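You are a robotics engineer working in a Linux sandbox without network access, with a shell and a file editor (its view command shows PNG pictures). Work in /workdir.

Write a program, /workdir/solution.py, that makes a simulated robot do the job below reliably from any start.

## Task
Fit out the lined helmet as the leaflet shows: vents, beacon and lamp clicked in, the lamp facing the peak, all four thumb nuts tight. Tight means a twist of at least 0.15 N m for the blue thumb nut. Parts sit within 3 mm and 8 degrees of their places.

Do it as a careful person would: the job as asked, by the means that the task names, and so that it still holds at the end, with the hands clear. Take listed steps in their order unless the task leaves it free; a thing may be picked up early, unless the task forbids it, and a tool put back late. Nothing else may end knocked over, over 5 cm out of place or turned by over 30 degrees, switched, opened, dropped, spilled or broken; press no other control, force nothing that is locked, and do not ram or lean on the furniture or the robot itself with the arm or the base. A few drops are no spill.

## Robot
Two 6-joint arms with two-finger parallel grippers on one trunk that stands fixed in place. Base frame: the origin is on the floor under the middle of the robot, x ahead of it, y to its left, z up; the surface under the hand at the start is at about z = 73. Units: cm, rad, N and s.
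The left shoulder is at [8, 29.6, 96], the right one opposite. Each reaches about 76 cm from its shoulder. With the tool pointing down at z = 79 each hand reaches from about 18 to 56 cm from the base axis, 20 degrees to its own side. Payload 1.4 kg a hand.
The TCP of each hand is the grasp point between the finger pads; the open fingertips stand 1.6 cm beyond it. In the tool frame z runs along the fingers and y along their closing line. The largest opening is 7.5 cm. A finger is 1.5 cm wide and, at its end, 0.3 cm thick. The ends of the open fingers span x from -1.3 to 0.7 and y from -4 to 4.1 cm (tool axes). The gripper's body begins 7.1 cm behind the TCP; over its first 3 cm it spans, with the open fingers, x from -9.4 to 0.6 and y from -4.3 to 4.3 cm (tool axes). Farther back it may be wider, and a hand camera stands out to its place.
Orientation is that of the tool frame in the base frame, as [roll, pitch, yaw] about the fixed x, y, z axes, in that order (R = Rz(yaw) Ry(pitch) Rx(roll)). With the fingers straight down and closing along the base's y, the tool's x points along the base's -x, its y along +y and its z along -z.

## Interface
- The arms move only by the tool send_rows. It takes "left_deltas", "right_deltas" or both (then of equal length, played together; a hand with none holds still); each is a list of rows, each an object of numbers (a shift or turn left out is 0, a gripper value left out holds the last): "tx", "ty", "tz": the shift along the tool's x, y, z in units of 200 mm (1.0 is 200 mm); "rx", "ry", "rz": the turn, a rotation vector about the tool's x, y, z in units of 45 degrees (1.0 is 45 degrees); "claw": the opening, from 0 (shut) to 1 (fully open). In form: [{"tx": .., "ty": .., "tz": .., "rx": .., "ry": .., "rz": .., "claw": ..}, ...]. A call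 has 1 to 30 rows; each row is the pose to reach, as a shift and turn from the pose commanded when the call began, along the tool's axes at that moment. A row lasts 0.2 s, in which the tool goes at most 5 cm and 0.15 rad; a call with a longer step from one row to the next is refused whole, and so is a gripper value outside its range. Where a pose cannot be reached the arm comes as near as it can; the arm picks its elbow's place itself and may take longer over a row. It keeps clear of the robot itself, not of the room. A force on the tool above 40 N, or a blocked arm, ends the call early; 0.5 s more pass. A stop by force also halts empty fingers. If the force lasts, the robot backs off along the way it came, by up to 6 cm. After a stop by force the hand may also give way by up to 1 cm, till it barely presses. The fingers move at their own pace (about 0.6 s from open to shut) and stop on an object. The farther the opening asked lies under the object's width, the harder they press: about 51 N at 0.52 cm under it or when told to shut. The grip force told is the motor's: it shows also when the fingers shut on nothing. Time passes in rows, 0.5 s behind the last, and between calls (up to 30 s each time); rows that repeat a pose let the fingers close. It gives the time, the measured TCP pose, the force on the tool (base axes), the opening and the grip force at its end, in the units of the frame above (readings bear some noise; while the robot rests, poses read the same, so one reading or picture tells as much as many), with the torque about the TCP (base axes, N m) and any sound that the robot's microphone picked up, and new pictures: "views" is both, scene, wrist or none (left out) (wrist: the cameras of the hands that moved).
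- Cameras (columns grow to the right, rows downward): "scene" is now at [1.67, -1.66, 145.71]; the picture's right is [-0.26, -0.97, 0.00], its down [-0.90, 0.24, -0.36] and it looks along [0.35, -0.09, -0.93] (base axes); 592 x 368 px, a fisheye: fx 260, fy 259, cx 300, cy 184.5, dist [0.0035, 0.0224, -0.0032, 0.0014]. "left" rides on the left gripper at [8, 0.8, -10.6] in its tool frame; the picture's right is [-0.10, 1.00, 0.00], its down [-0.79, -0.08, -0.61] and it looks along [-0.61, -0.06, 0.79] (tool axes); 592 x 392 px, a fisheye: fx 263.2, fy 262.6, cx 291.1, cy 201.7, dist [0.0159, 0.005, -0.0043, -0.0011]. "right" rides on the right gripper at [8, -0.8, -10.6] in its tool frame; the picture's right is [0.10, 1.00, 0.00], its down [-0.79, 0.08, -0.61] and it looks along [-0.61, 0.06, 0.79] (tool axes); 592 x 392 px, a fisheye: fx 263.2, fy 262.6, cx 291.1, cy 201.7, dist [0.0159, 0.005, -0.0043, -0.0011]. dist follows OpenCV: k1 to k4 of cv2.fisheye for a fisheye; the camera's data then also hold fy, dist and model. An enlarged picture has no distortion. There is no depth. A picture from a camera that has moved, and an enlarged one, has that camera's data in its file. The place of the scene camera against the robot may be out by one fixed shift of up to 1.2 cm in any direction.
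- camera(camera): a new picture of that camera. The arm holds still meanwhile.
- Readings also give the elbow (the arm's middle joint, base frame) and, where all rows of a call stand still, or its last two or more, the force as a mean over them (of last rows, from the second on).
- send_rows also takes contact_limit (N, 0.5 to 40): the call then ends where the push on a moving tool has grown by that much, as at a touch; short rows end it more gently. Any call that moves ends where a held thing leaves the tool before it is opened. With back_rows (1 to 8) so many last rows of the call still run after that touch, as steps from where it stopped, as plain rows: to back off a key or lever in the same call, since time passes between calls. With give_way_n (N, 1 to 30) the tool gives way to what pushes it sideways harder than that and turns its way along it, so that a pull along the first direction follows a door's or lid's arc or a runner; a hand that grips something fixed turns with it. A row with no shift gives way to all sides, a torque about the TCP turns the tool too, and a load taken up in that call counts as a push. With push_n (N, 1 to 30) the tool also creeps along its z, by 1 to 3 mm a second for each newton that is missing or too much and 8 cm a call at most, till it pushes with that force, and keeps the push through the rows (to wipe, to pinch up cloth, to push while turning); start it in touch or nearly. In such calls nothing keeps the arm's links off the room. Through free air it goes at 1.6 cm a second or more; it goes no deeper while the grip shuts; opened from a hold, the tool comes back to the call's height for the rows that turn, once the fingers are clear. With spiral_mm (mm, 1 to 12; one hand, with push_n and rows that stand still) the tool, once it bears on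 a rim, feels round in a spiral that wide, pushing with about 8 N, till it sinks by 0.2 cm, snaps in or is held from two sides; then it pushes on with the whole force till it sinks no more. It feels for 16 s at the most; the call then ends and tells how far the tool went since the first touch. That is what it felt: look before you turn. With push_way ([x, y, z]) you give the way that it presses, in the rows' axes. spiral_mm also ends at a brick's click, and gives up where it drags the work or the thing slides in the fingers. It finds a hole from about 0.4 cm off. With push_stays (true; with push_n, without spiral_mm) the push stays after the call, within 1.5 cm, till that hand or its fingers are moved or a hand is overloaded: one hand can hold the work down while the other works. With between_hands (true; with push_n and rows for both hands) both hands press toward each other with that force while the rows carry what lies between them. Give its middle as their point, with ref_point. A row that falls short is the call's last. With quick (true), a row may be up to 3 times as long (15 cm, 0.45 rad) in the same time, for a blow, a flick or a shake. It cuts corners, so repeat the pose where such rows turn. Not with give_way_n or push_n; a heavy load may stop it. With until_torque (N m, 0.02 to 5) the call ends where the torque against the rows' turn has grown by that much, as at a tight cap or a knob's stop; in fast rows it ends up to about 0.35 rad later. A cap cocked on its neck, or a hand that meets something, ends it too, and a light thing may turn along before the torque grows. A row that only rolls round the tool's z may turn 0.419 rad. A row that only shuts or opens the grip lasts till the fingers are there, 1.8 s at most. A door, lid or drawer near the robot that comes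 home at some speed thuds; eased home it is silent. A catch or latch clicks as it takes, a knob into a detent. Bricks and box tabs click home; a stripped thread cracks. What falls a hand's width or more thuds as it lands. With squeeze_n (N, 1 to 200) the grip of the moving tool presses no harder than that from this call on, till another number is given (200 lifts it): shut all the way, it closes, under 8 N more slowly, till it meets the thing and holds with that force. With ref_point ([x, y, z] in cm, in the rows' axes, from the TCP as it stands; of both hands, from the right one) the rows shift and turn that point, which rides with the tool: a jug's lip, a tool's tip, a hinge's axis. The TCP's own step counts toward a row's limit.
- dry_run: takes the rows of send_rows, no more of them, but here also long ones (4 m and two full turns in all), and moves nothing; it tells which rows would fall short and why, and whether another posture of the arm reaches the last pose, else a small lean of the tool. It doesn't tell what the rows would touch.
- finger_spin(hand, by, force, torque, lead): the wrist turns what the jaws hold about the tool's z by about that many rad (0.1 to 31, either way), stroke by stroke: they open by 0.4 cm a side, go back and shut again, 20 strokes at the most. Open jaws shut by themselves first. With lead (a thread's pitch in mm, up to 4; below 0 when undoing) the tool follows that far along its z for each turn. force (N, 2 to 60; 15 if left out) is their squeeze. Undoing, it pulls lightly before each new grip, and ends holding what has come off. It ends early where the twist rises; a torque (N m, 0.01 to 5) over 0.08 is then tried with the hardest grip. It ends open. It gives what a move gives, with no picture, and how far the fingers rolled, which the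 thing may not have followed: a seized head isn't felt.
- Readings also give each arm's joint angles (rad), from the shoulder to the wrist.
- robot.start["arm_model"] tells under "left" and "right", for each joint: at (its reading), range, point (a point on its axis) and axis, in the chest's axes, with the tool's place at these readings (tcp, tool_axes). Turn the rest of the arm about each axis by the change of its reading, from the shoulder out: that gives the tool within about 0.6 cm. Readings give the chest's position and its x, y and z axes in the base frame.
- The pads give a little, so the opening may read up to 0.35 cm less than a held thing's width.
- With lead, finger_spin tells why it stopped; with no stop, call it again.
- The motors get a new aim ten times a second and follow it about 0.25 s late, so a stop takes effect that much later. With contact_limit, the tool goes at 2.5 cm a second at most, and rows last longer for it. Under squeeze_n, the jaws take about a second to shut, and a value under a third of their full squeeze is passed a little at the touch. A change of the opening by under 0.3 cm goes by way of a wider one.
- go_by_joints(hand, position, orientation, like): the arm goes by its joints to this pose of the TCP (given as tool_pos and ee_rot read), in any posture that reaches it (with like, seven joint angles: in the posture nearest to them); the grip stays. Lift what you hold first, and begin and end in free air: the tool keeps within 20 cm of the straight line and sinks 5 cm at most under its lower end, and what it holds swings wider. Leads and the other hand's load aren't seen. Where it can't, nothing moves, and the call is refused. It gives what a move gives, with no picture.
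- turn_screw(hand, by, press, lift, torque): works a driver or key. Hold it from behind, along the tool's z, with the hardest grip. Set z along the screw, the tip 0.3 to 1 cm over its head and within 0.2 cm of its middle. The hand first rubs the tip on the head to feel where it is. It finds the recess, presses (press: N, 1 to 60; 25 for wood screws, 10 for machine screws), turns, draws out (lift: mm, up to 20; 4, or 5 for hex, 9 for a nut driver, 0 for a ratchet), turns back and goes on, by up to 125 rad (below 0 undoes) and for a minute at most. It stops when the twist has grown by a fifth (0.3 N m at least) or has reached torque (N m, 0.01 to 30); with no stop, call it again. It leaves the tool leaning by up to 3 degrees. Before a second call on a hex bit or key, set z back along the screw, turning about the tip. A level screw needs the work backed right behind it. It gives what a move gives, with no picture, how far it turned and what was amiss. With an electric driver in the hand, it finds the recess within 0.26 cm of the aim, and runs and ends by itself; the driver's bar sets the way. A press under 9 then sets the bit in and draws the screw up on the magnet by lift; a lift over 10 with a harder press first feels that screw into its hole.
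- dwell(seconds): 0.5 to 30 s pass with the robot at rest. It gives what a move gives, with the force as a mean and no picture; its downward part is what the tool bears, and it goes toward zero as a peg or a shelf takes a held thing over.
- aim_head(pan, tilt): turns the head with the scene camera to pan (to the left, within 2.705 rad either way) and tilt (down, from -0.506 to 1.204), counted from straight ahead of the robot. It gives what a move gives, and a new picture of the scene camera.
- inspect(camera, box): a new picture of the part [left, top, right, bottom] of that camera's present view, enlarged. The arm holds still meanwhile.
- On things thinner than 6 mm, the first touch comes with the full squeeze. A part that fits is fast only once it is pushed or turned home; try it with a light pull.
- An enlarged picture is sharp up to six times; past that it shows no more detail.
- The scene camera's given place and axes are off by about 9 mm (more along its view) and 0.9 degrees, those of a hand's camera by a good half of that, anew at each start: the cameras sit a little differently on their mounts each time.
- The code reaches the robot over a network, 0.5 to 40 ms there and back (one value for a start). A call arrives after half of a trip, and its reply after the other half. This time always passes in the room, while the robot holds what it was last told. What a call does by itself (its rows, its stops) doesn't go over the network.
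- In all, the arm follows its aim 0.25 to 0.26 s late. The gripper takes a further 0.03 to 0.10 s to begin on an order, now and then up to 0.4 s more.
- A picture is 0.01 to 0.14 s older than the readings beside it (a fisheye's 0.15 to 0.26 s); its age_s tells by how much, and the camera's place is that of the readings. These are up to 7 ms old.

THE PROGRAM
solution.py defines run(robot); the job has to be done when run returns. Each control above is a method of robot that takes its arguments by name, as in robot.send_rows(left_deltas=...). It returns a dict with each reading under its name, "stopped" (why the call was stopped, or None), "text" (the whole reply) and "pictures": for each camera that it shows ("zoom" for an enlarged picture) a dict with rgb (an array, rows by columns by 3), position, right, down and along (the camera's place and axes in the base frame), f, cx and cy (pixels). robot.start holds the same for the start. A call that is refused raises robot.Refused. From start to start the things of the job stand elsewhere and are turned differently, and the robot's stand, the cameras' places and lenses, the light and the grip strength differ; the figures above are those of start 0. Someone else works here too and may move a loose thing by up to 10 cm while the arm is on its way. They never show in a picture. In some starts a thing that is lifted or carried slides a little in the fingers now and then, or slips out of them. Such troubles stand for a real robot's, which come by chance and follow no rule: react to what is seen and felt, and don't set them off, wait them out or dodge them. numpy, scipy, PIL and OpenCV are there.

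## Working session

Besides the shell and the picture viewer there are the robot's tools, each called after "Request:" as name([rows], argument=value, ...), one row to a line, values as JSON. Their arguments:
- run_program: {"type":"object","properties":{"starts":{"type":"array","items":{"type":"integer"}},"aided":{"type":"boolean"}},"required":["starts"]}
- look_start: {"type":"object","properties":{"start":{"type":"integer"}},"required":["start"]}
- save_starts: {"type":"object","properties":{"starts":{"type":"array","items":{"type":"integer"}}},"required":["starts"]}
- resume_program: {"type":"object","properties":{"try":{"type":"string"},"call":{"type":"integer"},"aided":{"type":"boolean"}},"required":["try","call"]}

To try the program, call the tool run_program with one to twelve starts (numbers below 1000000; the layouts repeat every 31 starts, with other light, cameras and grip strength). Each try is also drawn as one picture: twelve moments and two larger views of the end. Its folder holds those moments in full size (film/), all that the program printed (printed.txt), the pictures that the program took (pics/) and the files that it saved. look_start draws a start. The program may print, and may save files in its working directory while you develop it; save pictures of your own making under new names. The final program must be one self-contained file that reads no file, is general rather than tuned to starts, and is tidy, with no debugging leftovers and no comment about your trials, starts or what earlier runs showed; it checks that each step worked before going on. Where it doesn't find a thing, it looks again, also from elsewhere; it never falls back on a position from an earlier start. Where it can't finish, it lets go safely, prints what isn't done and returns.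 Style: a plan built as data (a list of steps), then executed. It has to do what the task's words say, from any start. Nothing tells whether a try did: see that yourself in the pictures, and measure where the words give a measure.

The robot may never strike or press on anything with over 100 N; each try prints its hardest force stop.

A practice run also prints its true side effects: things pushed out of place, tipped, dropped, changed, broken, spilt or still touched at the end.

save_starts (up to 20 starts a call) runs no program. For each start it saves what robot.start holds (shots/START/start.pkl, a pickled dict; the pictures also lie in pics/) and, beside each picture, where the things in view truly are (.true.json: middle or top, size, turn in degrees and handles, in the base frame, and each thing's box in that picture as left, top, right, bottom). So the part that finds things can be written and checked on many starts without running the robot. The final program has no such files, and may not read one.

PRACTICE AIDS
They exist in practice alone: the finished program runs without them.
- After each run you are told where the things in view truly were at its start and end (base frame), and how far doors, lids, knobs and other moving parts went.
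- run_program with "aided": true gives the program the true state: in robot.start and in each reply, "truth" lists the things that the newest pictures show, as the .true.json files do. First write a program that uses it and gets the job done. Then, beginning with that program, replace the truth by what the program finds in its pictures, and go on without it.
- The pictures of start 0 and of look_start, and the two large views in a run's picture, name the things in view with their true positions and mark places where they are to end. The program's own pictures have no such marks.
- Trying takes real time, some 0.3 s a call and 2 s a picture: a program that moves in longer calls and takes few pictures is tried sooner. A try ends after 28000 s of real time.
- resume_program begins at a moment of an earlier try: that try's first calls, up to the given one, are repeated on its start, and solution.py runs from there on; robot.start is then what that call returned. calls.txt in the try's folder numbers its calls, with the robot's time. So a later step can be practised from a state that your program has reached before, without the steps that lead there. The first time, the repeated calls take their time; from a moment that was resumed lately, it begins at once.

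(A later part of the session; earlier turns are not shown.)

```bash
cd /workdir && cat src/e_*.py
```

```text
# ---------------------------------------------------------------------------- the arms

UPPER_ARM, FOREARM, CRANK, WRIST_LINK = 26.4, 25.226, 0.2405, 7.4
WRIST_TO_TOOL = np.array([4.4, 0, 16.64])
LIMITS = np.array([(-2.583, 3.019), (-1.536, 2.059), (CRANK + 0.05, 3.054), (-1.536, 1.536), (0.035, 3.107),
                   (-2.059, 2.059)])
PARKED = np.array([0, -0.55, 1.75, 1.3, np.pi / 2, 0])
FRICTION_LAG = np.array([3, 6, 5, 4, 4, 3]) * 1e-3
STIFFNESS = np.array([80, 80, 80, 10, 10, 10])
WIDE_OPEN = 7.5
PAD = np.array([0, 0, 1.05])
MOUNTS = {"left": pose((7.95, 0.78, -10.64), rot((-0.4967, -0.5478, 1.6012))),
          "right": pose((7.95, -0.78, -10.64), rot((-0.5333, -0.4842, 1.4148)))}
SHELF = box((-20, 16.3), (-46, 46), (77.5, 85.8))
TRUNK = [SHELF, lathe(None, (6, 80), (9, 155)),
         *(lathe(None, (6.3, 80), (6.3, 100), at=(6, y, 0)) for y in (30, -30))]

# Sections of a finger: z, least x, greatest x, thickness.
FINGER = [(1.6, -0.45, 0.55, 0.33), (0.8, -1.15, 0.63, 0.5), (0, -1.85, 0.7, 0.7), (-1, -2.9, 0.7, 1),
          (-2.2, -4.5, 0.7, 1.5), (-3.4, -6.1, 0.7, 2.05), (-4.7, -9.2, 0.7, 2.6)]
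FINGER_POINTS = np.array([(x, y, z) for z, low, high, thickness in FINGER
                          for x in np.linspace(low, high, 3) for y in (0, thickness)])
FINGER_SOLIDS = [Solid(None, FINGER_POINTS[part] * (1, side, 1) + (0.05, 0, 0.05))
                 for side in (1, -1) for part in (slice(24), slice(18, None))]
# Balls round the rest of the hand: x, y, z, radius.
HAND_BALLS = np.array([(8.7, 0, -11.9, 2.2), (5, 0, -12.2, 1.3), (2, 0, -12.2, 1.3), (-7.5, 0, -10, 2.2),
                       (-4.4, 0, -10.5, 3.5), (-4.4, 0, -13.5, 3.4),
                       *product((-9, -4.5, 0.1), (-3.8, 0, 3.8), [-7.7], [0.75])])


def fingers(tool, opening):
    return [solid.moved(tool @ pose(Y * np.sign(solid.points[:, 1].sum()) * opening / 2)) for solid in FINGER_SOLIDS]


def hand_balls(opening):
    """Middles, in the tool's axes, and radii of the balls that stand for the hand."""
    finger = FINGER_POINTS + np.multiply.outer(opening, Y / 2)[..., None, :]
    body = np.broadcast_to(HAND_BALLS[:, :3], finger.shape[:-2] + (len(HAND_BALLS), 3))
    return (np.concatenate([finger, finger * (1, -1, 1), body], -2),
            np.r_[np.zeros(2 * len(FINGER_POINTS)), HAND_BALLS[:, 3]])


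def link_slopes(q):
    """The angles of upper arm, forearm and wrist link from the upright."""
    return q[..., 1], q[..., 1] + q[..., 2] - CRANK, q[..., 1:4].sum(-1)


class Arm:
    """One arm: where it truly is for given joint readings, and how it is moved."""

    def __init__(self, robot, name):
        self.robot, self.name, self.side = robot, name, 1 if name == "right" else -1
        self.shoulder = np.array([6, -30 * self.side, 96])
        self.lens = robot.start["pictures"][name]
        self.stand, self.mount = np.eye(4), MOUNTS[name]
        self.offsets, self.sag = np.zeros(6), np.zeros(4)
        self.load = self.taken_at = None
        self.heard = ""
        self.note(robot.start)
        self.aim = self.joints

    def note(self, reply):
        self.joints = np.delete(np.array(reply[self.name + "_joint angles"], float), 2)
        self.opening, self.is_gripping = reply[self.name + "_width"], reply[self.name + "_finger_force"] > 4
        self.wrench = np.r_[reply[self.name + "_ft_force"], reply[self.name + "_torque"]]
        self.heard += reply["text"].partition("heard")[2]
        return reply

    # Kinematics. The ideal arm is the one that the robot's readings and rows speak of.

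    def ideal(self, q):
        """The tool's pose in the base frame, and points along the arm."""
        swing, slopes = rot(self.side * q[..., :1] * Z), link_slopes(q)
        out = swing[..., 0]
        points = [self.shoulder + 2 * out]
        for length, slope in zip((UPPER_ARM, FOREARM, WRIST_LINK), slopes):
            points.append(points[-1] + length * (np.sin(slope)[..., None] * out + np.cos(slope)[..., None] * Z))
        _, elbow, bend, wrist = points
        link = swing @ rot(slopes[2][..., None] * Y)
        turn = link @ rot(self.side * (q[..., 4:5] - np.pi / 2) * X) @ rot(self.side * q[..., 5:] * Z)
        along = [elbow + (bend - elbow) * share for share in (0, 0.25, 0.5, 0.75, 1)] + [wrist, wrist - 6.5 * link[..., 0]]
        return pose(wrist + turn @ WRIST_TO_TOOL, turn), np.stack(along, -2)

    def flex(self, q):
        """By how much the true joint angles differ from the readings."""
        upper, fore, link = map(np.sin, link_slopes(q))
        loads = np.stack([upper + 0.6 * fore + 0.3 * link, fore + 0.4 * link, link, np.cos(q[..., 4])], -1)
        return self.offsets + (loads * self.sag) @ np.eye(6)[1:5]

    def tool_at(self, q):
        return self.stand @ self.ideal(q + self.flex(q))[0]

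    @property
    def tool(self):
        return self.tool_at(self.joints)

    def solve(self, tool):
        """The joint readings that bring the tool to a pose, and how far they keep from their limits."""
        tool = inv(self.stand) @ tool
        x, y, z = np.moveaxis(carry(tool, -WRIST_TO_TOOL) - self.shoulder, -1, 0)
        swing = np.arctan2(y, x)
        turn = rot(-swing[..., None] * Z) @ tool[..., :3, :3]
        slope = np.arctan2(turn[..., 0, 2], turn[..., 2, 2]) % (2 * np.pi)
        out, up = np.hypot(x, y) - 2 - WRIST_LINK * np.sin(slope), z - WRIST_LINK * np.cos(slope)
        stretch = (out ** 2 + up ** 2 - UPPER_ARM ** 2 - FOREARM ** 2) / (2 * UPPER_ARM * FOREARM)
        bend = np.arccos(np.clip(stretch, -1, 1))
        lean = np.arctan2(out, up) - np.arctan2(FOREARM * np.sin(bend), UPPER_ARM + FOREARM * np.cos(bend))
        q = np.stack([self.side * swing, lean, bend + CRANK, slope - lean - bend - CRANK,
                      np.pi / 2 - self.side * np.arcsin(np.clip(turn[..., 1, 2], -1, 1)),
                      self.side * np.arctan2(turn[..., 1, 0], turn[..., 1, 1])], -1)
        q = q - self.flex(q - self.flex(q))
        slack = np.minimum(q - LIMITS[:, 0], LIMITS[:, 1] - q).min(-1)
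        return q, np.minimum(slack, bend - 0.05) - np.maximum(stretch - 1, 0)

    def room(self, q, opening, obstacles, enough=4.0, caution=1):
        """How far the fingers and their load keep from obstacles; for the rest it is divided by caution."""
        tool, links = self.ideal(q + self.flex(q))
        points, radii = hand_balls(opening)
        if self.load:
            held = carry(self.load.frame, self.load.kind.points[::7])
            points, radii = np.r_[points, held], np.r_[radii, np.zeros(len(held))]
        points = carry(self.stand, np.concatenate([carry(tool, points), links], -2))
        radii = np.r_[radii, [4.8] * links.shape[-2]]
        return (clearances(obstacles, points, radii, enough * caution) / np.where(radii > 0, caution, 1)).min(-1)

    def body(self, q):
        """The forearm and the hand as one obstacle."""
        tool, links = self.ideal(q)
        points = carry(self.stand, np.r_[links, carry(tool, np.r_[HAND_BALLS[:, :3], [(0, 0, 0)]])])
        return Solid(None, np.concatenate([points + corner for corner in product((-3.5, 3.5), repeat=3)]))

    def motions(self, q):
        """How fast each joint shifts (in metres) and turns the place between the pads."""
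        pads = self.tool_at(q + 1e-4 * np.eye(7, 6, -1)) @ pose(PAD)
        return np.array([step_between(pads[0], pad) for pad in pads[1:]]) * np.repeat([1e2, 1e4], 3)

    def strides(self, start, end):
        """The length of a move of the joints, in rows at a brisk pace."""
        tools = self.ideal(np.linspace(start, end, 7))[0]
        turns = rotvec(tools[1:, :3, :3] @ np.swapaxes(tools[:-1, :3, :3], 1, 2))
        return 6 * max(norm(np.diff(tools[:, :3, 3], axis=0), axis=1).max() / 3.5, norm(turns, axis=1).max() / 0.12,
                       np.abs(end - start).max() / 0.8)

    def route(self, goal, opening, obstacles):
        """Joint angles to pass on a free way to a goal. The way leaves more room away from its ends."""
        ends = np.array([self.joints, goal])
        places, tight = self.tool_at(ends)[:, :3, 3], self.room(ends, opening, obstacles)

        def free_part(start, end):
            way = np.linspace(start, end, int(3 * self.strides(start, end)) + 3)
            gone = norm(self.tool_at(way)[:, None, :3, 3] - places, axis=2)
            wanted = np.minimum((np.minimum(0.7 * tight, tight - 0.1) + 0.12 * gone).min(1), 3)
            blocked = np.flatnonzero(self.room(way, opening, obstacles) < wanted)
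            return way[blocked[0] * 2 // 3] if len(blocked) else end

        if free_part(self.joints, goal) is goal:
            return [goal]
        random, trees = np.random.default_rng(0), [[[end]] for end in ends]
        for count in range(250):
            between = ends[count % 2] + (ends[1 - count % 2] - ends[count % 2]) * random.uniform(0, 0.6)
            target = between + (PARKED - between) * random.uniform(0, 0.5) + random.normal(0, 0.1 + count / 600, 6)
            target = np.clip(target, LIMITS[:, 0] + 0.15, LIMITS[:, 1] - 0.15)
            for tree in trees:
                branch = min(tree, key=lambda way: norm(way[-1] - target))
                tree.append(branch + [free_part(branch[-1], target)])
            if trees[0][-1][-1] is trees[1][-1][-1]:
                rest, way = trees[0][-1][1:] + trees[1][-1][-2::-1], [self.joints]
                while rest:
                    far = next(k for k in reversed(range(len(rest))) if not k or free_part(way[-1], rest[k]) is rest[k])
                    way, rest = way + [rest[far]], rest[far + 1:]
                return way[1:]
        raise Trouble(f"no free way for the {self.name} arm")

    # Moves.

    def send(self, path, opening=None, **options):
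        """Plays joint angles as rows, with more rows between them where they are far apart."""
        path = [q for start, end in zip([self.aim, *path], path)
                for q in np.linspace(start, end, int(self.strides(start, end) / 1.22) + 2)[1:]]
        for first in range(0, len(path), 30):
            part = np.array(path[first:first + 30])
            rows = []
            for step in inv(self.ideal(self.aim)[0]) @ self.ideal(part)[0]:
                numbers = np.r_[step[:3, 3] / 20, rotvec(step[:3, :3]) / (45 * DEG)].tolist()
                rows.append(dict(zip(("tx", "ty", "tz", "rx", "ry", "rz"), numbers)))
                if opening is not None:
                    rows[-1]["claw"] = float(np.clip(opening / WIDE_OPEN, 0, 1))
            reply = self.note(self.robot.send_rows(**{self.name + "_deltas": rows}, **options))
            if reply["stopped"] or "out of reach" in reply["text"]:
                self.aim = self.joints
                raise Trouble(f"the {self.name} arm was stopped: {reply['stopped'] or 'out of reach'}")
            self.aim = part[-1]

    def anchor(self):
        """Makes the robot's commanded pose a known one. For free air only."""
        tool = self.ideal(self.joints)[0]
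        self.aim = self.joints
        self.note(self.robot.go_by_joints(hand=self.name, position=tool[:3, 3].tolist(),
                                          orientation=Rotation.from_matrix(tool[:3, :3]).as_euler("xyz").tolist()))

    def travel(self, goal, obstacles, opening=None):
        """Goes to joint angles round the obstacles, with a soft start and a soft end."""
        way = np.array([self.aim, *self.route(goal, max(self.opening, opening or 0), obstacles)])
        marks = np.cumsum([0] + [self.strides(start, end) + 1e-6 for start, end in zip(way, way[1:])])
        count = int(marks[-1]) + 4
        pace = np.minimum(np.minimum(np.arange(1, count + 1) / 3, np.arange(count, 0, -1) / 4), 1)
        gone = np.cumsum(pace) / pace.sum() * marks[-1]
        self.send(np.stack([np.interp(gone, marks, angles) for angles in way.T], 1), opening)

    def go(self, tool, obstacles, opening=None):
        """Travels to a pose of the tool and comes to rest there."""
        goal, slack = self.solve(tool)
        if slack < 0.015:
            raise Trouble(f"out of the {self.name} arm's reach")
        self.travel(goal, obstacles, opening)
        self.rest()

    def follow(self, tools, opening=None, press=0):
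        """Leads the tool through poses, pressing down with some force.

        Each joint is aimed ahead by what it gives under that force and by what its friction holds it back.
        """
        path, slack = self.solve(np.array(tools))
        if slack.min() < 0.015:
            raise Trouble(f"out of the {self.name} arm's reach")
        aims, place, lag = [], self.joints, np.zeros(6)
        for q in path:
            moving = np.abs(q - place) > 0.0008
            lag = np.where(moving, np.sign(q - place) * FRICTION_LAG, lag)
            place = np.where(moving, q, place)
            give = -press * self.motions(q)[:, 2] / STIFFNESS if press else 0
            aims.append(np.clip(q + lag + give, *(LIMITS + (0.005, -0.005)).T))
        self.send([*np.linspace(self.aim, aims[0], int(press / 3) + 2)[1:-1], *aims, aims[-1]], opening)

    def glide(self, goal, pace=0.6, opening=None, press=0):
        """Goes straight to a pose of the tool."""
        step = step_between(self.tool, goal)
        count = int(max(norm(step[:3]), 10 * norm(step[3:])) / pace) + 1
        self.follow(nudged(self.tool, np.outer(np.arange(1, count + 1) / count, step)), opening, press)

    def back_off(self, way):
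        """Goes as far along a way as the arm reaches."""
        tools = shifted(self.tool, np.outer(np.arange(1, 9) / 8, way))
        tools = tools[np.minimum.accumulate(self.solve(tools)[1]) > 0.02]
        if len(tools):
            self.follow(tools)

    def inch(self, point, shift, joints):
        """Shifts a point of the hand a little with a few joints; friction holds the others just where they are."""
        steps = np.zeros(6)
        steps[joints] = np.linalg.lstsq(self.levers(point)[joints, :len(shift)].T, shift, rcond=0.1)[0]
        moving = np.abs(steps) > 0.0015
        aim = np.where(moving, self.joints + steps + np.sign(steps) * FRICTION_LAG, self.aim)
        self.send([*np.linspace(self.aim, aim, 3 + int(np.abs(steps).max() / 0.01))[1:], aim])

    def levers(self, point):
        """How fast each joint moves a point of the hand."""
        tools = self.tool_at(self.joints + 1e-4 * np.eye(6))
        return (carry(tools @ inv(self.tool), point) - point) / 1e-4

    def twist(self):
        """The torque about the upright with which the held thing resists a clockwise turn."""
        return self.wrench[5]

    def rest(self):
        self.note(self.robot.dwell(seconds=0.5))

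    def grip(self, opening, squeeze=200):
        self.send([self.aim], opening, squeeze_n=squeeze)

    def look(self, points, least=50):
        """An enlarged picture from the hand's camera of the region that holds some points."""
        return zoom(self.robot, self.name, Picture(self.lens, self.tool @ self.mount), points, least)


def zoom(robot, camera, whole, points, least):
    pixels = np.clip(whole.project(np.array(points)), 0, whole.size)
    half = np.clip(np.ptp(pixels, axis=0).max() / 2 + 8, least, 150)
    middle = np.clip((pixels.min(0) + pixels.max(0)) / 2, half, whole.size - half)
    reply = robot.inspect(camera=camera, box=[int(edge) for edge in (*middle - half, *middle + half)])
    return Picture(reply["pictures"]["zoom"], whole.frame)
```

```bash
cd /workdir && cat src/f_*.py
```

```text
# ---------------------------------------------------------------------------- finding things

def seek(picture, image, points, weights, guess, spread):
    """The pose near a guess at which weighted points gather the most of an image."""
    random, best = np.random.default_rng(0), np.zeros((1, 6))
    for stage in range(9):
        count, width = (4000, 1) if stage < 3 else (2000, 0.9 * 0.68 ** stage)
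        around = best[random.integers(len(best), size=count)] * (stage >= 3)
        steps = np.r_[best, around + random.normal(size=(count, 6)) * spread * width]
        pixels = picture.project(carry(nudged(guess, steps), points)).astype(np.float32)
        scores = cv2.remap(image.astype(np.float32), pixels, None, cv2.INTER_LINEAR) @ weights
        best = steps[np.argsort(-scores)[:120 - 13 * stage]]
    return nudged(guess, best[0]), scores.max() / weights[weights > 0].sum()


def seek_sheet(picture, image, corners, guess, spread):
    """Finds a rectangle that stands out in an image."""
    points, shares = [], np.linspace(0.1, 0.9, 6)[:, None]
    for start, end, onward in zip(corners, np.roll(corners, -1, 0), np.roll(corners, -2, 0)):
        points += [start + (end - start) * shares + unit(onward - end) * inset for inset in (0.6, -0.6, 3, -3)]
    return seek(picture, image, np.concatenate(points), np.tile(np.repeat([1, -1], 6), 8), guess, spread)


def fit_helmet(pictures, guess, fitted, spread, blockers=(), **options):
    """Fits the helmet with those of its parts that have no play. The spread holds for its crown."""
    shape = moved(HELMET + [solid for thing in fitted if thing.kind.is_round for solid in thing.shape], pose(-CROWN))
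    blockers = [*blockers, *(thing.hull.moved(guess) for thing in fitted if not thing.kind.is_round)]
    fit = fit_edges(shape, guess @ pose(CROWN), pictures, spread, blockers=blockers, **options)
    return Fit(fit.frame @ pose(-CROWN), fit.support, fit.edges)


def levelled(helmet):
    """The helmet's pose, set flat on the board."""
    return pose(carry(helmet, CROWN) * (1, 1, 0), rot(rotvec(helmet[:3, :3]) * Z))


def seek_helmet(picture, guess, spread, blockers=()):
    """Finds the bare helmet by the bright rings of its sockets."""
    grey = picture.rgb.min(2).astype(np.float32)
    ridges = np.clip(cv2.GaussianBlur(grey, (0, 0), 1.5) - cv2.GaussianBlur(grey, (0, 0), 4), -20, 30)
    points = np.concatenate([circle(12) * ring + (x, y, 0) for x, y, ring in SOCKETS])
    crown, _ = seek(picture, cv2.GaussianBlur(ridges, (0, 0), 1), points, np.ones(len(points)),
                    guess @ pose(CROWN), spread)
    return fit_helmet([picture], crown @ pose(-CROWN), [], [2] * 3 + [0.1] * 3, blockers, reaches=(0.2, 0.15, 0.1, 0.05))


def camera_pose(data):
    left, _, right = np.linalg.svd(np.array([data["right"], data["down"], data["along"]], float).T)
    return pose(data["position"], left @ right)


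def floor_under(points):
    """The height of the table, the board or a holder under points; beside the table it is far down."""
    return np.max([np.where(((points > low) & (points < high))[..., :2].all(-1), high[2], -99)
                   for low, high in (solid.bounds for solid in SURFACES)], 0)


def over_floors(eye, ray, height):
    """The points of a ray that are at some height over the bench or over the helmet's crown."""
    points = []
    for low, high in (solid.bounds for solid in FLOORS):
        point = eye + ray * (high[2] + height - eye[2]) / min(ray[2], -0.05)
        if ((point > low) & (point < high))[:2].all() and floor_under(point + 0.6 * circle(4)).min() <= high[2]:
            points.append(point)
    return [point for point in points if point[2] < eye[2]]


def grounded(kind, frame, eye):
    """The pose of a part on the bench, slid along the line of sight till it touches."""
    way = unit(eye - frame[:3, 3])
    for _ in range(3):
        gap = clearances(SURFACES, carry(frame, kind.points), 0).min()
        frame = shifted(frame, -way * gap * (gap < 3))
    return frame


def likely_turns(patch, turns, count):
    """Those turns of a part whose outlines match best, no two of them alike, with their scores."""
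    chosen = []
    for score, turn in sorted(((patch.match(turn)[0], turn) for turn in turns), key=lambda entry: -entry[0]):
        if len(chosen) < count and all(patch.kind.difference(turn, other) > 25 * DEG for _, other in chosen):
            chosen.append((score, turn))
    return chosen


def locate(kind, picture, point, search, blockers):
    """Finds how a loose part lies near a point."""
    patch, blockers = Patch(picture, kind, point, search, blockers), [*blockers, *SURFACES[1:]]
    guesses = [(*guess, 0.012) for guess in [(0.9, kind.rests[0]), *likely_turns(patch, kind.resting[1:], 8)]]
    guesses += [(*guess, 0.15) for guess in likely_turns(patch, kind.leaning, 3)]
    enough, results = max(guess[0] for guess in guesses[1:]) - 0.12, []
    for _, turn, play in (guess for guess in guesses if guess[0] > enough):
        turn, _, ray = patch.climb(turn, [Z])
        height = carry(kind.lying(turn, np.zeros(3)), kind.middle)[2]
        middles = [middle for middle in over_floors(picture.eye, ray, height) if abs(middle[2] - point[2]) < 5]
        for middle in middles or [picture.eye + patch.range * ray]:
            fit = fit_edges(moved(kind.shape, pose(-kind.middle)), pose(middle, turn), [picture],
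                            (2, 2, 0.4, play, play, 0.3), blockers=blockers,
                            reaches=(0.12 * kind.radius + 0.1, 0.25, 0.15, 0.1, 0.05))
            frame = fit.frame @ pose(-kind.middle)
            score = patch.match(frame[:3, :3])[0]
            unsteady = ramp(norm(rotvec(kind.topple(frame[:3, :3]))), 2 * DEG, 8 * DEG)
            merit = (fit.support + 0.15 * np.log(1 + fit.support * fit.edges) + 2 * score - 0.15 * unsteady
                     + likeness(moved(kind.shape, frame), picture, blockers) + 0.1 * (frame[2, 2] > 0.9))
            support = fit.support * ramp(fit.edges, 0, 10 * kind.radius) * ramp(score, 0.4, 0.7)
            results.append((merit, Fit(frame, support, fit.edges)))
    return max(results, key=lambda result: result[0])[1]


def spots(picture, kind, blockers):
    """Points where a picture shows enough of a part's colour, the largest first."""
    shade = tone(cv2.GaussianBlur(picture.rgb, (0, 0), 1.2), kind.colour)
    level = 0.5
    if kind.colour == "white":
        pixels = picture.project(np.array(list(product(np.linspace(*BOARD_X, 8), np.linspace(*BOARD_Y, 20), [BOARD_TOP]))))
        columns, rows = pixels[picture.shows(pixels)].astype(int).T
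        level = np.percentile(shade[rows, columns] if len(rows) > 20 else shade, 60) + 0.6
    mask = cv2.morphologyEx((shade > level).astype(np.uint8), cv2.MORPH_CLOSE, np.ones((5, 5), np.uint8))
    thickness, found = cv2.distanceTransform(np.pad(mask, 1), cv2.DIST_L2, 5)[1:-1, 1:-1].copy(), []
    for _ in range(150):
        _, thickest, _, pixel = cv2.minMaxLoc(thickness)
        if thickest < 2:
            break
        ray = picture.rays(np.array(pixel))
        free, blot = first_hits(blockers, picture.eye, ray[None])[1][0], 1.5 * thickest + 3
        for point in over_floors(picture.eye, ray, 1.2):
            scale = picture.scale(point)
            blot = max(blot, min(kind.radius, 3) * scale)
            in_view = free > norm(point - picture.eye) + (1 if point[2] < SOCKET_HEIGHT else -2)
            if in_view and min(0.16 * kind.radius, 1) < thickest / scale < 1.3 * kind.radius:
                found.append(point)
        cv2.circle(thickness, pixel, int(blot), 0, -1)
    return found


class Bench:
    """What is known of the workplace: where the robot stands, what lies about and what is fitted."""

    def __init__(self, robot):
        self.robot = robot
        self.arms = [Arm(robot, "left"), Arm(robot, "right")]
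        self.helmet, self.leaflet = np.eye(4), None
        self.loose, self.fitted = [], []
        self.overview = self.stand = None

    def lying_about(self, kind):
        return [thing for thing in self.loose if thing.kind is kind]

    def fitted_at(self, seat):
        return next((thing for thing in self.fitted if norm((thing.frame - seat.frame)[:3, 3]) < 0.7), None)

    def tall_things(self, but=None):
        shape = HELMET + [solid for thing in self.fitted if thing is not but for solid in thing.shape]
        return moved([solid for solid in shape if not solid.is_mark], self.helmet) + [self.leaflet]

    def screens(self, arm=None, tool=None):
        """What may hide things from the scene camera, or from a hand's camera now or with the tool at a pose."""
        if arm is None:
            return [*self.tall_things(), SHELF.moved(self.stand)]
        hand = fingers(arm.tool if tool is None else tool, arm.opening)
        return [*self.tall_things(), SHELF.moved(shifted(arm.stand, (0.5, 0, 0.3))), *hand]

    def obstacles(self, arm, but=None, parked=False):
        others = [other.body(PARKED if parked else other.joints) for other in self.arms if other is not arm]
        loose = [solid for thing in self.loose if thing is not but for solid in thing.shape]
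        return SURFACES + PEGS + WALLS + moved(TRUNK, arm.stand) + self.tall_things(but) + others + loose

    def park(self, but=None):
        for arm in self.arms:
            if arm is not but and np.abs(arm.joints - PARKED).max() > 0.05:
                arm.travel(PARKED, self.obstacles(arm) if self.leaflet else [])

    def look(self, points, least=45):
        """An enlarged picture from the scene camera."""
        return zoom(self.robot, "scene", self.overview, points, least)

    def find_helmet(self):
        """Finds the board, the helmet on it and the leaflet, and so sets up the bench frame."""
        corners = np.array([(x, y, BOARD_TOP) for x, y in zip(np.repeat(BOARD_X, 2), (*BOARD_Y, *BOARD_Y[::-1]))])
        for pan, tilt in ((0, 1.05), (0.15, 0.95), (-0.15, 1.15), (0.4, 0.9), (-0.4, 0.9)):
            data = self.robot.aim_head(pan=pan, tilt=tilt)["pictures"]["scene"]
            self.robot.dwell(seconds=0.5)
            data = self.robot.camera(camera="scene")["pictures"]["scene"]
            view = self.overview = Picture(data, camera_pose(data))
            board, _ = seek_sheet(view, tone(view.rgb, "green"), corners, pose((47, 0, 73)), (8, 8, 0.5, 0, 0, 0.1))
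            fit = seek_helmet(self.look(carry(board, CROWN + 11 * circle(8))), board, (0.6, 0.6, 0.6, 0.01, 0.01, 0.02))
            if fit.support > 0.6:
                break
        else:
            raise Trouble("the helmet is not to be seen")
        view.frame = inv(fit.frame) @ view.frame
        self.stand = pose(CROWN) @ inv(pose(carry(fit.frame, CROWN), levelled(fit.frame)[:3, :3]))
        for arm in self.arms:
            arm.stand = self.stand
        white = tone(view.rgb, "white")
        white = ramp(white, *np.percentile(white, (50, 97)))
        self.leaflet = LEAFLET.moved(seek_sheet(view, white, LEAFLET_FACE, pose((32, -26, 0)), (5, 6, 0, 0, 0, 0.2))[0])

    def track_helmet(self):
        """Finds the helmet anew; it has some play between its pegs."""
        picture = self.look(CROWN + 11 * circle(8))
        fits = []
        for turn, shift in product((0, -4, 4), (np.zeros(3), *0.5 * circle(6))):
            guess = self.helmet @ pose(shift, about(Z, turn))
            fits.append(fit_helmet([picture], guess, self.fitted, (0.4, 0.4, 0.02, 0.001, 0.001, 0.05)))
            if fits[-1].support > 0.75:
                break
        self.helmet = levelled(max(fits, key=lambda fit: fit.support).frame)

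    def missing(self, kind):
        return KIT[kind] - sum(thing.kind is kind for thing in self.loose + self.fitted)

    def survey(self, regions, arm=None):
        """Brings the list of loose parts up to date, by the scene camera or by a hand's."""
        look, blockers = (arm or self).look, self.screens(arm)
        pictures = [look(region) for region in regions]
        self.loose = [thing for thing in self.loose if not any(is_gone(thing, view, blockers) for view in pictures)]
        placed = [Thing(thing.kind, self.helmet @ thing.frame) for thing in self.fitted]
        for kind in filter(self.missing, KIT):
            found = []
            for point in (point for picture in pictures for point in spots(picture, kind, blockers)):
                sure = [thing for support, thing in found if support > 0.7]
                known = [thing for thing in self.loose + placed + sure if thing.kind.colour == kind.colour]
                if len(sure) < self.missing(kind) and not any(thing.touches(point) for thing in known):
                    close = look(ball(point, 1.6 * kind.radius))
                    fit = locate(kind, close, point, 0.7 * kind.radius, blockers)
                    found.append((fit.support, Thing(kind, grounded(kind, fit.frame, close.eye))))
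            for support, thing in sorted(found, key=lambda entry: -entry[0]):
                others = [other for other in self.loose + placed if other.kind is kind]
                is_new = all(norm(other.middle - thing.middle) > kind.radius for other in others)
                if support > 0.45 and is_new and floor_under(thing.middle) >= 0 and self.missing(kind):
                    self.loose.append(thing)


def in_sight(picture, thing, blockers):
    rim = thing.middle + min(0.7 * thing.kind.radius, 1.3) * circle(6)
    return visible(picture, rim, blockers).all()


def is_gone(thing, picture, blockers, least=0.75):
    """Whether a picture shows the place of a part without it."""
    return (in_sight(picture, thing, blockers)
            and Patch(picture, thing.kind, thing.middle, 0.5, blockers).match(thing.frame[:3, :3])[0] < least)


def look_round(bench):
    """Takes in the bench from the head."""
    if bench.leaflet is None:
        for arm in bench.arms:
            arm.anchor()
        bench.park()
        bench.find_helmet()
    else:
        bench.park()
        bench.track_helmet()
    bench.survey([list(product((-22, 30), (y - 24, y + 24), [0])) for y in (-38, -2, 34)])


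def visible(picture, points, blockers):
    ways = points - picture.eye
    return picture.shows(picture.project(points), 15) & (first_hits(blockers, picture.eye, unit(ways))[1] > norm(ways, axis=1))


def search(bench, kind):
    """Looks for a part from the head, then with the hands where the head cannot see, then with them everywhere."""
    lacking = bench.missing(kind)
    look_round(bench)
    points = np.array(list(product(np.arange(TABLE_X[0] + 1, 34, 2), np.arange(-55, 56, 2), [0.5])))
    points = points[clearances([HELMET[0], bench.leaflet], points + Z, 0) > 0.7]
    hidden = ~visible(bench.overview, points, bench.screens())
    for unseen in (points[hidden], points[::5]):
        for _ in range(6):
            if bench.missing(kind) < lacking:
                return
            if not len(unseen):
                break
            target = max(unseen, key=lambda point: (norm(unseen - point, axis=1) < 10).sum())
            near, views = norm(unseen - target, axis=1) < 18, []
            for arm in bench.arms:
                for q in viewpoints(arm, target, bench.obstacles(arm, parked=True), (22, 42), 3)[0][:150]:
                    tool = arm.tool_at(q)
                    seen = near & visible(Picture(arm.lens, tool @ arm.mount), unseen, bench.screens(arm, tool))
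                    views.append((seen.sum(), arm, q, seen))
            count, arm, q, seen = max(views, key=lambda view: view[0], default=(0, None, None, None))
            if count:
                bench.park(but=arm)
                arm.go(arm.tool_at(q), bench.obstacles(arm), WIDE_OPEN)
                bench.survey([(unseen[seen, None] + 3 * circle(4)).reshape(-1, 3)], arm)
            unseen = unseen[~(seen if count else near)]
    if bench.missing(kind) >= lacking:
        raise Trouble(f"the {kind.name} is not to be found")


# ---------------------------------------------------------------------------- calibration

def fingertips(arm):
    """Where the hand's camera sees the fingertips: pairs of a point of the tool and a ray in the camera's axes."""
    pictures, openings = [], []
    arm.travel(PARKED - 0.55 * np.eye(6)[3], [])
    for opening in (WIDE_OPEN, 1.6, 4.4):
        arm.grip(opening)
        pictures.append(arm.look(carry(arm.tool, [(0.6, y, 1.6) for y in (-5.5, 5.5)])))
        openings.append(arm.opening)
    shades = np.array([cv2.GaussianBlur(picture.rgb.mean(2), (0, 0), 1) for picture in pictures])
    behind, pairs = shades.max(0), []
    for picture, shade, opening in zip(pictures, shades, openings):
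        black = np.median(shade[shade < 0.75 * behind])
        mask = (shade < (behind + black) / 2) & (shade < 0.85 * behind)
        _, labels, stats, middles = cv2.connectedComponentsWithStats(mask.astype(np.uint8))
        largest = np.argsort(-stats[1:, cv2.CC_STAT_AREA])[:2] + 1
        for side, label in zip((-1, 1), sorted(largest, key=lambda label: middles[label, 0])):
            rows, columns = np.nonzero(labels == label)
            pixel = np.array([columns[rows < rows.min() + 2].mean(), rows.min() - 0.5])
            pairs.append(((0.6, side * (opening / 2 + 0.18), 1.6), picture.rays(pixel) @ picture.frame[:3, :3]))
    return np.array(pairs)


def viewpoints(arm, target, obstacles, distances, room, count=3000):
    """Joint angles, chosen at random, at which the hand's camera looks at a point past the fingertips."""
    random = np.random.default_rng(1)
    turns = (about(Z, random.uniform(0, 360, count)) @ about(Y, random.uniform(125, 215, count))
             @ about(X, random.uniform(-45, 45, count)))
    sight = arm.mount[:3, :3] @ unit(np.array([0, -0.33, 1]))
    ahead = arm.mount[:3, 3] + np.outer(random.uniform(*distances, count), sight)
    tools = pose(target - np.einsum("nij,nj->ni", turns, ahead), turns)
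    q, slack = arm.solve(tools)
    steep = -(turns @ sight)[:, 2]
    q, steep = q[slack > 0.15], steep[slack > 0.15]
    free = arm.room(q, WIDE_OPEN, obstacles, room + 1) > room
    return q[free], steep[free]


def calibrate(bench, name):
    """Learns the errors of an arm's readings and of its camera's mount from views of the fingers and the helmet."""
    arm = next(arm for arm in bench.arms if arm.name == name)
    stand, tips, views = bench.stand, fingertips(arm), []
    prior = np.repeat([0.6, 0.012, 0.035, 1, 0.015, 0.003], [3, 3, 6, 3, 4, 2])

    def misfit(errors):
        arm.mount, arm.offsets, arm.sag = nudged(MOUNTS[arm.name], errors[:6]), errors[6:12], errors[15:19]
        arm.stand = nudged(np.eye(4), np.r_[errors[12:15], errors[19:], 0]) @ stand
        gaps = [errors / prior / 2, (unit(carry(inv(arm.mount), tips[:, 0])) - tips[:, 1]).ravel() / 0.001]
        for q, crown in views:
            gaps.append(step_between(pose(CROWN), arm.tool_at(q) @ arm.mount @ crown) / np.repeat([0.07, 0.004], 3))
        return np.concatenate(gaps)

    def adjust(errors):
        errors = least_squares(misfit, errors, x_scale=prior, loss="soft_l1").x
        misfit(errors)
        return errors

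    errors = adjust(np.zeros(len(prior)))
    choices, steep = viewpoints(arm, CROWN + 2 * Y, bench.obstacles(arm), (21, 30), 5, count=8000)
    choices = choices[steep > min(0.55, np.median(steep))]
    chosen = [choices[norm(choices - choices.mean(0), axis=1).argmin()]]
    while len(chosen) < 14:
        apart = norm((choices[:, None] - chosen) / (choices.std(0) + 0.05), axis=2).min(1)
        chosen.append(choices[apart.argmax()])
    for q in [chosen[0], *sorted(chosen[1:8], key=lambda q: q[5]), *chosen[8:]]:
        arm.travel(q, bench.obstacles(arm), WIDE_OPEN)
        arm.rest()
        picture = arm.look(CROWN + 2 * Y + 9.5 * circle(12))
        doubt = 1 if len(views) < 2 else 0.5
        fit = seek_helmet(picture, np.eye(4), np.repeat([1.3, 0.035], 3) * doubt, fingers(arm.tool, arm.opening))
        if fit.support > 0.55 and fit.edges > 120:
            views.append((arm.joints, inv(picture.frame) @ fit.frame @ pose(CROWN)))
            errors = adjust(errors)
        if len(views) == 8:
            break
    arm.travel(PARKED, bench.obstacles(arm))
    if len(views) < 4:
        raise Trouble(f"the {arm.name} hand's camera does not make out the helmet")
```

```bash
cd /workdir && cat src/g_*.py
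```

```text
# ---------------------------------------------------------------------------- choosing grasps

TIP_CORNERS = np.array([(x, 0, FINGER[0][0]) for x in FINGER[0][1:3]])
SNUG, AMPLE = 0.6, 1.8
REGRASP_COST = 3
STROKE_STEP = 7.5
RUN_UP = 0.5


@dataclass(eq=False)
class Seat:
    """A part's place on the helmet, and how far the part goes down from where it first can touch."""
    frame: np.ndarray
    depth: float


@dataclass
class Transfer:
    """One pick and place: the tool's pose in the part, and the part's pose on its seat or on the bench."""
    thing: Thing
    arm: Arm
    grasp: np.ndarray
    width: float
    target: np.ndarray
    to_seat: bool
    cost: float


@dataclass
class Shove:
    """One push along the bench: where the tool starts and how far it goes."""
    arm: Arm
    tool: np.ndarray
    opening: float
    way: np.ndarray
    cost: float


@cache
def grasps(kind):
    """The tool's poses in a part, by grasp and spin, with the grips that they use."""
    found = {}
    for number, grip in enumerate(kind.grips):
        ahead = np.cross(grip.closing, Y if grip.closing is X else X)
        for side, pitch in product((1, -1), range(0, 360, 5)):
            closing = side * grip.closing
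            turn = np.c_[np.cross(closing, ahead), closing, ahead] @ about(Y, pitch)
            place, tips = np.array(grip.centre, float), (TIP_CORNERS - PAD) @ turn[2]
            if turn[2, 2] < -0.3:
                place[2] = max(place[2], grip.band[0] - tips.min())
            elif turn[2, 2] > 0.3:
                place[2] = min(place[2], grip.band[1] - tips.max())
            tool = pose(place, turn) @ pose(-PAD)
            points, radii = hand_balls(grip.width + SNUG)
            if clearances(kind.shape, carry(tool, points), radii, 1).min() > 0.1:
                found.setdefault((number, *(turn[2] if kind.is_round else turn).round(3).ravel()), (tool, grip))
    tools, grips = zip(*found.values())
    return pose(turn=kind.spins) @ np.array(tools)[:, None], grips


def way_back(tool):
    """The way by which the hand comes to the bench and leaves it."""
    return unit(Z - tool[..., :3, 2])


def awkwardness(arm, tools, widths, retreat, obstacles=None):
    """How near poses of the tool come to the arm's limits and to obstacles; infinite where it fails."""
    q, slack = arm.solve(np.array([tools, shifted(tools, retreat)]))
    slack = slack.min(0)
    cost = np.where(slack > 0.06, 2 * ramp(slack, 0.35, 0.06) ** 2 + 0.5 * angle(tools[:, :3, 2], -Z) ** 2, np.inf)
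    if obstacles is not None:
        for angles, spare, least in ((q[0], SNUG, 0.1), (q.mean(0), SNUG, 0.1), (q[1], SNUG, 0.1), (q[0], AMPLE, -9)):
            open_ = np.flatnonzero(np.isfinite(cost))
            room = arm.room(angles[open_], widths[open_] + spare, obstacles, 0.5, caution=3) if len(open_) else 0
            cost[open_] += np.where(room > least, 0.5 * ramp(room, 0.5, -0.2), np.inf)
    return cost


def sockets_in_view(arm, tools, widths):
    """How many of the helmet's sockets the hand's camera sees past the fingers."""
    eye = arm.mount[:3, 3]
    sights = carry(inv(tools), [(x, y, SOCKET_HEIGHT) for x, y, _ in SOCKETS]) - eye
    _, y, z = np.moveaxis(eye + sights * (0.6 - eye[0]) / np.minimum(sights[..., :1], -0.1), -1, 0)
    return ((z > 3) | (z > -5) & (np.abs(y) > widths[:, None] / 2 + 1.5 - 0.45 * z)).sum(1)


def grasp_costs(arm, kind, frames, obstacles=None, seat=None):
    """The cost of each grasp and spin of a part, at poses that differ only in place and heading."""
    tools, grips = grasps(kind)
    widths = np.array([grip.width for grip in grips])
    down = tools[..., :3, :3].swapaxes(-1, -2) @ -frames[0, 2, :3]
    usable = (down[..., 2] > 0.5) & (np.abs(down[..., 1]) < (0.7 if obstacles else 0.4))
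    grasp, spin = np.nonzero(usable & np.array([[grip.fits or seat is None] for grip in grips]))
    placed = (frames[:, None] @ tools[grasp, spin]).reshape(-1, 4, 4)
    retreat = 4 * way_back(placed) if seat is None else (seat.depth + 1.2) * Z
    cost = awkwardness(arm, placed, np.tile(widths[grasp], len(frames)), retreat, obstacles)
    cost += 4 * placed[:, 2, 1] ** 2 + np.tile(np.array([grip.cost for grip in grips])[grasp], len(frames))
    if seat is not None:
        rise = np.arcsin(unit(carry(placed, arm.mount[:3, 3]) - frames[0, :3, 3])[:, 2])
        cost += 3 * ramp(rise, 40 * DEG, 8 * DEG) ** 2 + np.where(rise > 8 * DEG, 0, np.inf)
        cost += 1.5 * ramp(sockets_in_view(arm, placed, widths[grasp]), 4, 0) ** 2
    costs = np.full((len(frames), *usable.shape), np.inf)
    costs[:, grasp, spin] = cost.reshape(len(frames), -1)
    return costs


def free_places(bench, thing):
    """Points of the bench, well away from its edges, where a part may be set down to be taken anew."""
    points = np.array(list(product(np.arange(-15, 13, 2.5), np.arange(-52.5, 50, 2.5), [0.0])))
    points[:, 2] = floor_under(points)
    size = min(thing.kind.radius, 3)
    floors = floor_under(points[:, None] + (size + 0.9) * circle(8))
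    points = points[(floors == points[:, 2:]).all(1) & (points[:, 2] <= BOARD_TOP)]
    room = clearances(neighbours(bench, thing), points + 0.7 * Z, size, thing.kind.radius + 1)
    places = []
    for number in np.argsort(norm(points, axis=1) / 100 - room - points[:, 2]):
        if room[number] > 1.2 and all(norm(points[number] - place) > 8 for place in places):
            places.append(points[number])
    return places[:20]


def neighbours(bench, thing):
    others = [other.hull for other in bench.loose if other is not thing]
    return others + PEGS + SURFACES[2:] + HELMET[:1] + [bench.leaflet]


def lies_free(bench, thing, frame):
    """Whether a part at a pose would lie on one level and clear of everything else."""
    points = carry(frame, thing.kind.hull.points)
    return np.ptp(floor_under(points)) == 0 and clearances(neighbours(bench, thing), points, 0).min() > 1


def plan_transfer(bench, thing, seat):
    """The first transfer of the cheapest chain that brings a part to its seat; its cost is infinite if none does."""
    kind, arms = thing.kind, bench.arms
    tools, grips = grasps(kind)
    obstacles = [bench.obstacles(arm, but=thing, parked=True) for arm in arms]

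    def checked(frame, seat=None):
        costs = np.vstack([grasp_costs(arm, kind, frame[None], around, seat)[0] for arm, around in zip(arms, obstacles)])
        return costs.min(1), costs.argmin(1)

    def transfer(column, frame, spins, to_seat, cost):
        arm, grasp = divmod(column, len(grips))
        tool = tools[grasp, take_spins[column]]
        target = frame @ tools[grasp, spins[column]] @ inv(tool)
        return Transfer(thing, arms[arm], tool, grips[grasp].width, target, to_seat, cost)

    (take, take_spins), (fits, fit_spins) = checked(thing.frame), checked(bench.helmet @ seat.frame, seat)
    best = transfer((take + fits).argmin(), seat.frame, fit_spins, True, (take + fits).min())
    places = free_places(bench, thing)
    if places and best.cost > take.min() + REGRASP_COST + fits.min():
        groups = [np.array([kind.lying(turn, place) for turn in kind.headings(rest, 30) for place in places])
                  for rest in kind.rests]
        frames, spins = np.concatenate(groups), {}
        table = np.block([[grasp_costs(arm, kind, group).min(2) for arm in arms] for group in groups]) + 0.6
        if kind.radius > 3:
            table[[not lies_free(bench, thing, frame) for frame in frames]] = np.inf
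        for _ in range(120):
            onward = fits
            for _ in range(3):
                by_way_of = table + REGRASP_COST + (table + onward).min(1, keepdims=True)
                onward = np.minimum(onward, by_way_of.min(0))
            number, column = np.unravel_index((take + by_way_of).argmin(), table.shape)
            cost = take[column] + by_way_of[number, column]
            if cost >= best.cost:
                break
            if number in spins:
                return transfer(column, frames[number], spins[number], False, cost)
            table[number], spins[number] = checked(frames[number])
    return best


def choose_transfer(bench, kind, seat):
    """The transfer of whichever loose part of a kind is handiest, or None."""
    best = None
    for thing in bench.lying_about(kind):
        transfer = plan_transfer(bench, thing, seat)
        if transfer.cost < (best.cost if best else np.inf):
            best = transfer
    return best


def can_take(bench, thing, shifts):
    """Whether a hand could take a part if it were shifted by so much."""
    frames = shifted(thing.frame, shifts)
    costs = [grasp_costs(arm, thing.kind, frames, bench.obstacles(arm, but=thing, parked=True)) for arm in bench.arms]
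    return np.isfinite(np.min(costs, axis=(0, 2, 3)))


def free_run(bench, thing, way):
    """How far a part can slide one way before it meets something or an edge."""
    points, lengths = carry(thing.frame, thing.kind.hull.points[::3]), np.arange(0, 14.1, 0.25)
    floor = floor_under(thing.middle)
    around = neighbours(bench, thing) + WALLS + [solid for solid in SURFACES if solid.bounds[1][2] > floor]
    room = clearances(around, points + lengths[:, None, None] * way, 0, 1).min(1)
    free = (room > min(room[0], 0) - 0.05) & (floor_under(thing.middle + np.outer(lengths + 0.7, way)) == floor)
    return lengths[np.minimum.accumulate(free)].max(initial=0)


def touching(thing, way, probe, turns):
    """Poses of the tool at which some of its points touch a part from behind, and how poorly each would push."""
    axes, under = np.c_[way, np.cross(Z, way), Z], np.r_[thing.middle[:2], floor_under(thing.middle)]
    part = (carry(thing.frame, thing.kind.points) - under) @ axes
    ahead, aside, up = np.moveaxis(probe @ (np.swapaxes(turns, 1, 2) @ axes), -1, 0)
    lift = 0.5 * thing.middle[2] - 0.5 * under[2] - up.min(1)
    low, lowest = (up + lift[:, None] < height for height in part[:, 2].max() * np.array([1, 0.5]))
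    front, foot = (np.where(some, ahead, -np.inf).max(1) for some in (low, lowest))
    face = low & (ahead > front[:, None] - 0.25)
    left, right = np.where(face, aside, -np.inf).max(1), np.where(face, aside, np.inf).min(1)
    places = under + np.c_[part[:, 0].min() - front, -(left + right) / 2, lift] @ axes.T
    return pose(places, turns), ramp(left - right, 1.5, 0.3) + ramp(front - foot, 0.3, 1.5)


def best_shove(bench, arm, thing, shift, probe, opening):
    """Searches the turns of the tool for the best one to shove a part with; the cost is infinite if none does."""
    random, way, obstacles = np.random.default_rng(3), unit(shift), bench.obstacles(arm, but=thing, parked=True)
    turns = Rotation.random(2000, random_state=random).as_matrix()
    turns = turns[turns[:, 2, 2] < -0.2]
    for spread in (0.12, 0.06, 0.03, 0.015, 0):
        tools, costs = touching(thing, way, probe, turns)
        tools = shifted(tools, np.array([-RUN_UP * way, shift])[:, None])
        q, slack = arm.solve(np.r_[tools, shifted(tools, 3 * way_back(tools))])
        slack, room = slack.min(0), np.full(len(turns), -9.0)
        some = np.argsort(-np.minimum(slack, 0.1), kind="stable")[:400]
        room[some] = arm.room(q[:, some], opening, obstacles, 0.35, caution=3).min(0)
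        fault = np.maximum(0.06 - slack, 0) * 5 + np.maximum(0.1 - room, 0)
        costs += ramp(slack, 0.3, 0.06) + ramp(room, 0.35, 0.1) + 50 * fault + 9 * (fault > 0)
        best = np.argsort(costs)[:10]
        turns = np.r_[turns[best], rot(random.normal(0, spread, (120, 3))) @ turns[np.tile(best, 12)]]
    return Shove(arm, tools[0, best[0]], opening, shift + RUN_UP * way, np.inf if fault[best[0]] else costs[best[0]])


def ways_out(bench, thing):
    """Shifts that would bring a part to where it can be taken, the shortest first."""
    ways = circle(12)
    runs = np.array([free_run(bench, thing, way) for way in ways])
    for length in (0.7, 1.2, 1.8, 2.5, 3.5, 5, 7, 10, 14):
        open_ = np.flatnonzero(runs > 0.75 * length)
        shifts = (ways * np.minimum(runs, length)[:, None])[open_]
        for number in open_[can_take(bench, thing, shifts)] if len(open_) else ():
            yield ways[number] * min(runs[number], length + 0.5)
            runs[number] = 0


def plan_shove(bench, thing):
    """The first shove with the fingertips on the shortest way to where a part can be taken."""
    for shift in ways_out(bench, thing):
        for length in (min(norm(shift), 2.5), 0.8):
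            shoves = [best_shove(bench, arm, thing, length * unit(shift), finger_edges(opening), opening)
                      for arm, opening in product(bench.arms, (0, 0.9))]
            best = min(shoves, key=lambda shove: shove.cost)
            if np.isfinite(best.cost):
                return best
    raise Trouble(f"no hand reaches the {thing.kind.name}")


def finger_edges(opening):
    points = np.linspace(FINGER_POINTS[:24], FINGER_POINTS[6:30], 3, endpoint=False).reshape(-1, 3) + Y * opening / 2
    return np.r_[points, points * (1, -1, 1)]


def plan_stroke(bench, nut, seat):
    """The arm that best turns a nut on its stud, and the tool's poses in the nut through one clockwise stroke."""
    tools, choices = grasps(NUT)[0], []
    for arm in bench.arms:
        costs = grasp_costs(arm, NUT, bench.helmet @ seat.frame[None], bench.obstacles(arm, but=nut, parked=True), seat)[0]
        for count in range(2, 10):
            windows = np.arange(len(ROUND))[:, None] - np.arange(count)
            total = costs[:, windows].mean(2) + 0.3 * costs[:, windows].max(2) + 8 / (count - 1)
            grasp, first = np.unravel_index(total.argmin(), total.shape)
            choices.append((total.min(), arm, pose(turn=about(Z, np.arange(2 * count - 1) * -STROKE_STEP)) @ tools[grasp, first]))
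    cost, arm, stroke = min(choices, key=lambda choice: choice[0])
    if not np.isfinite(cost):
        raise Trouble("no hand can turn the thumb nut")
    return arm, stroke
```

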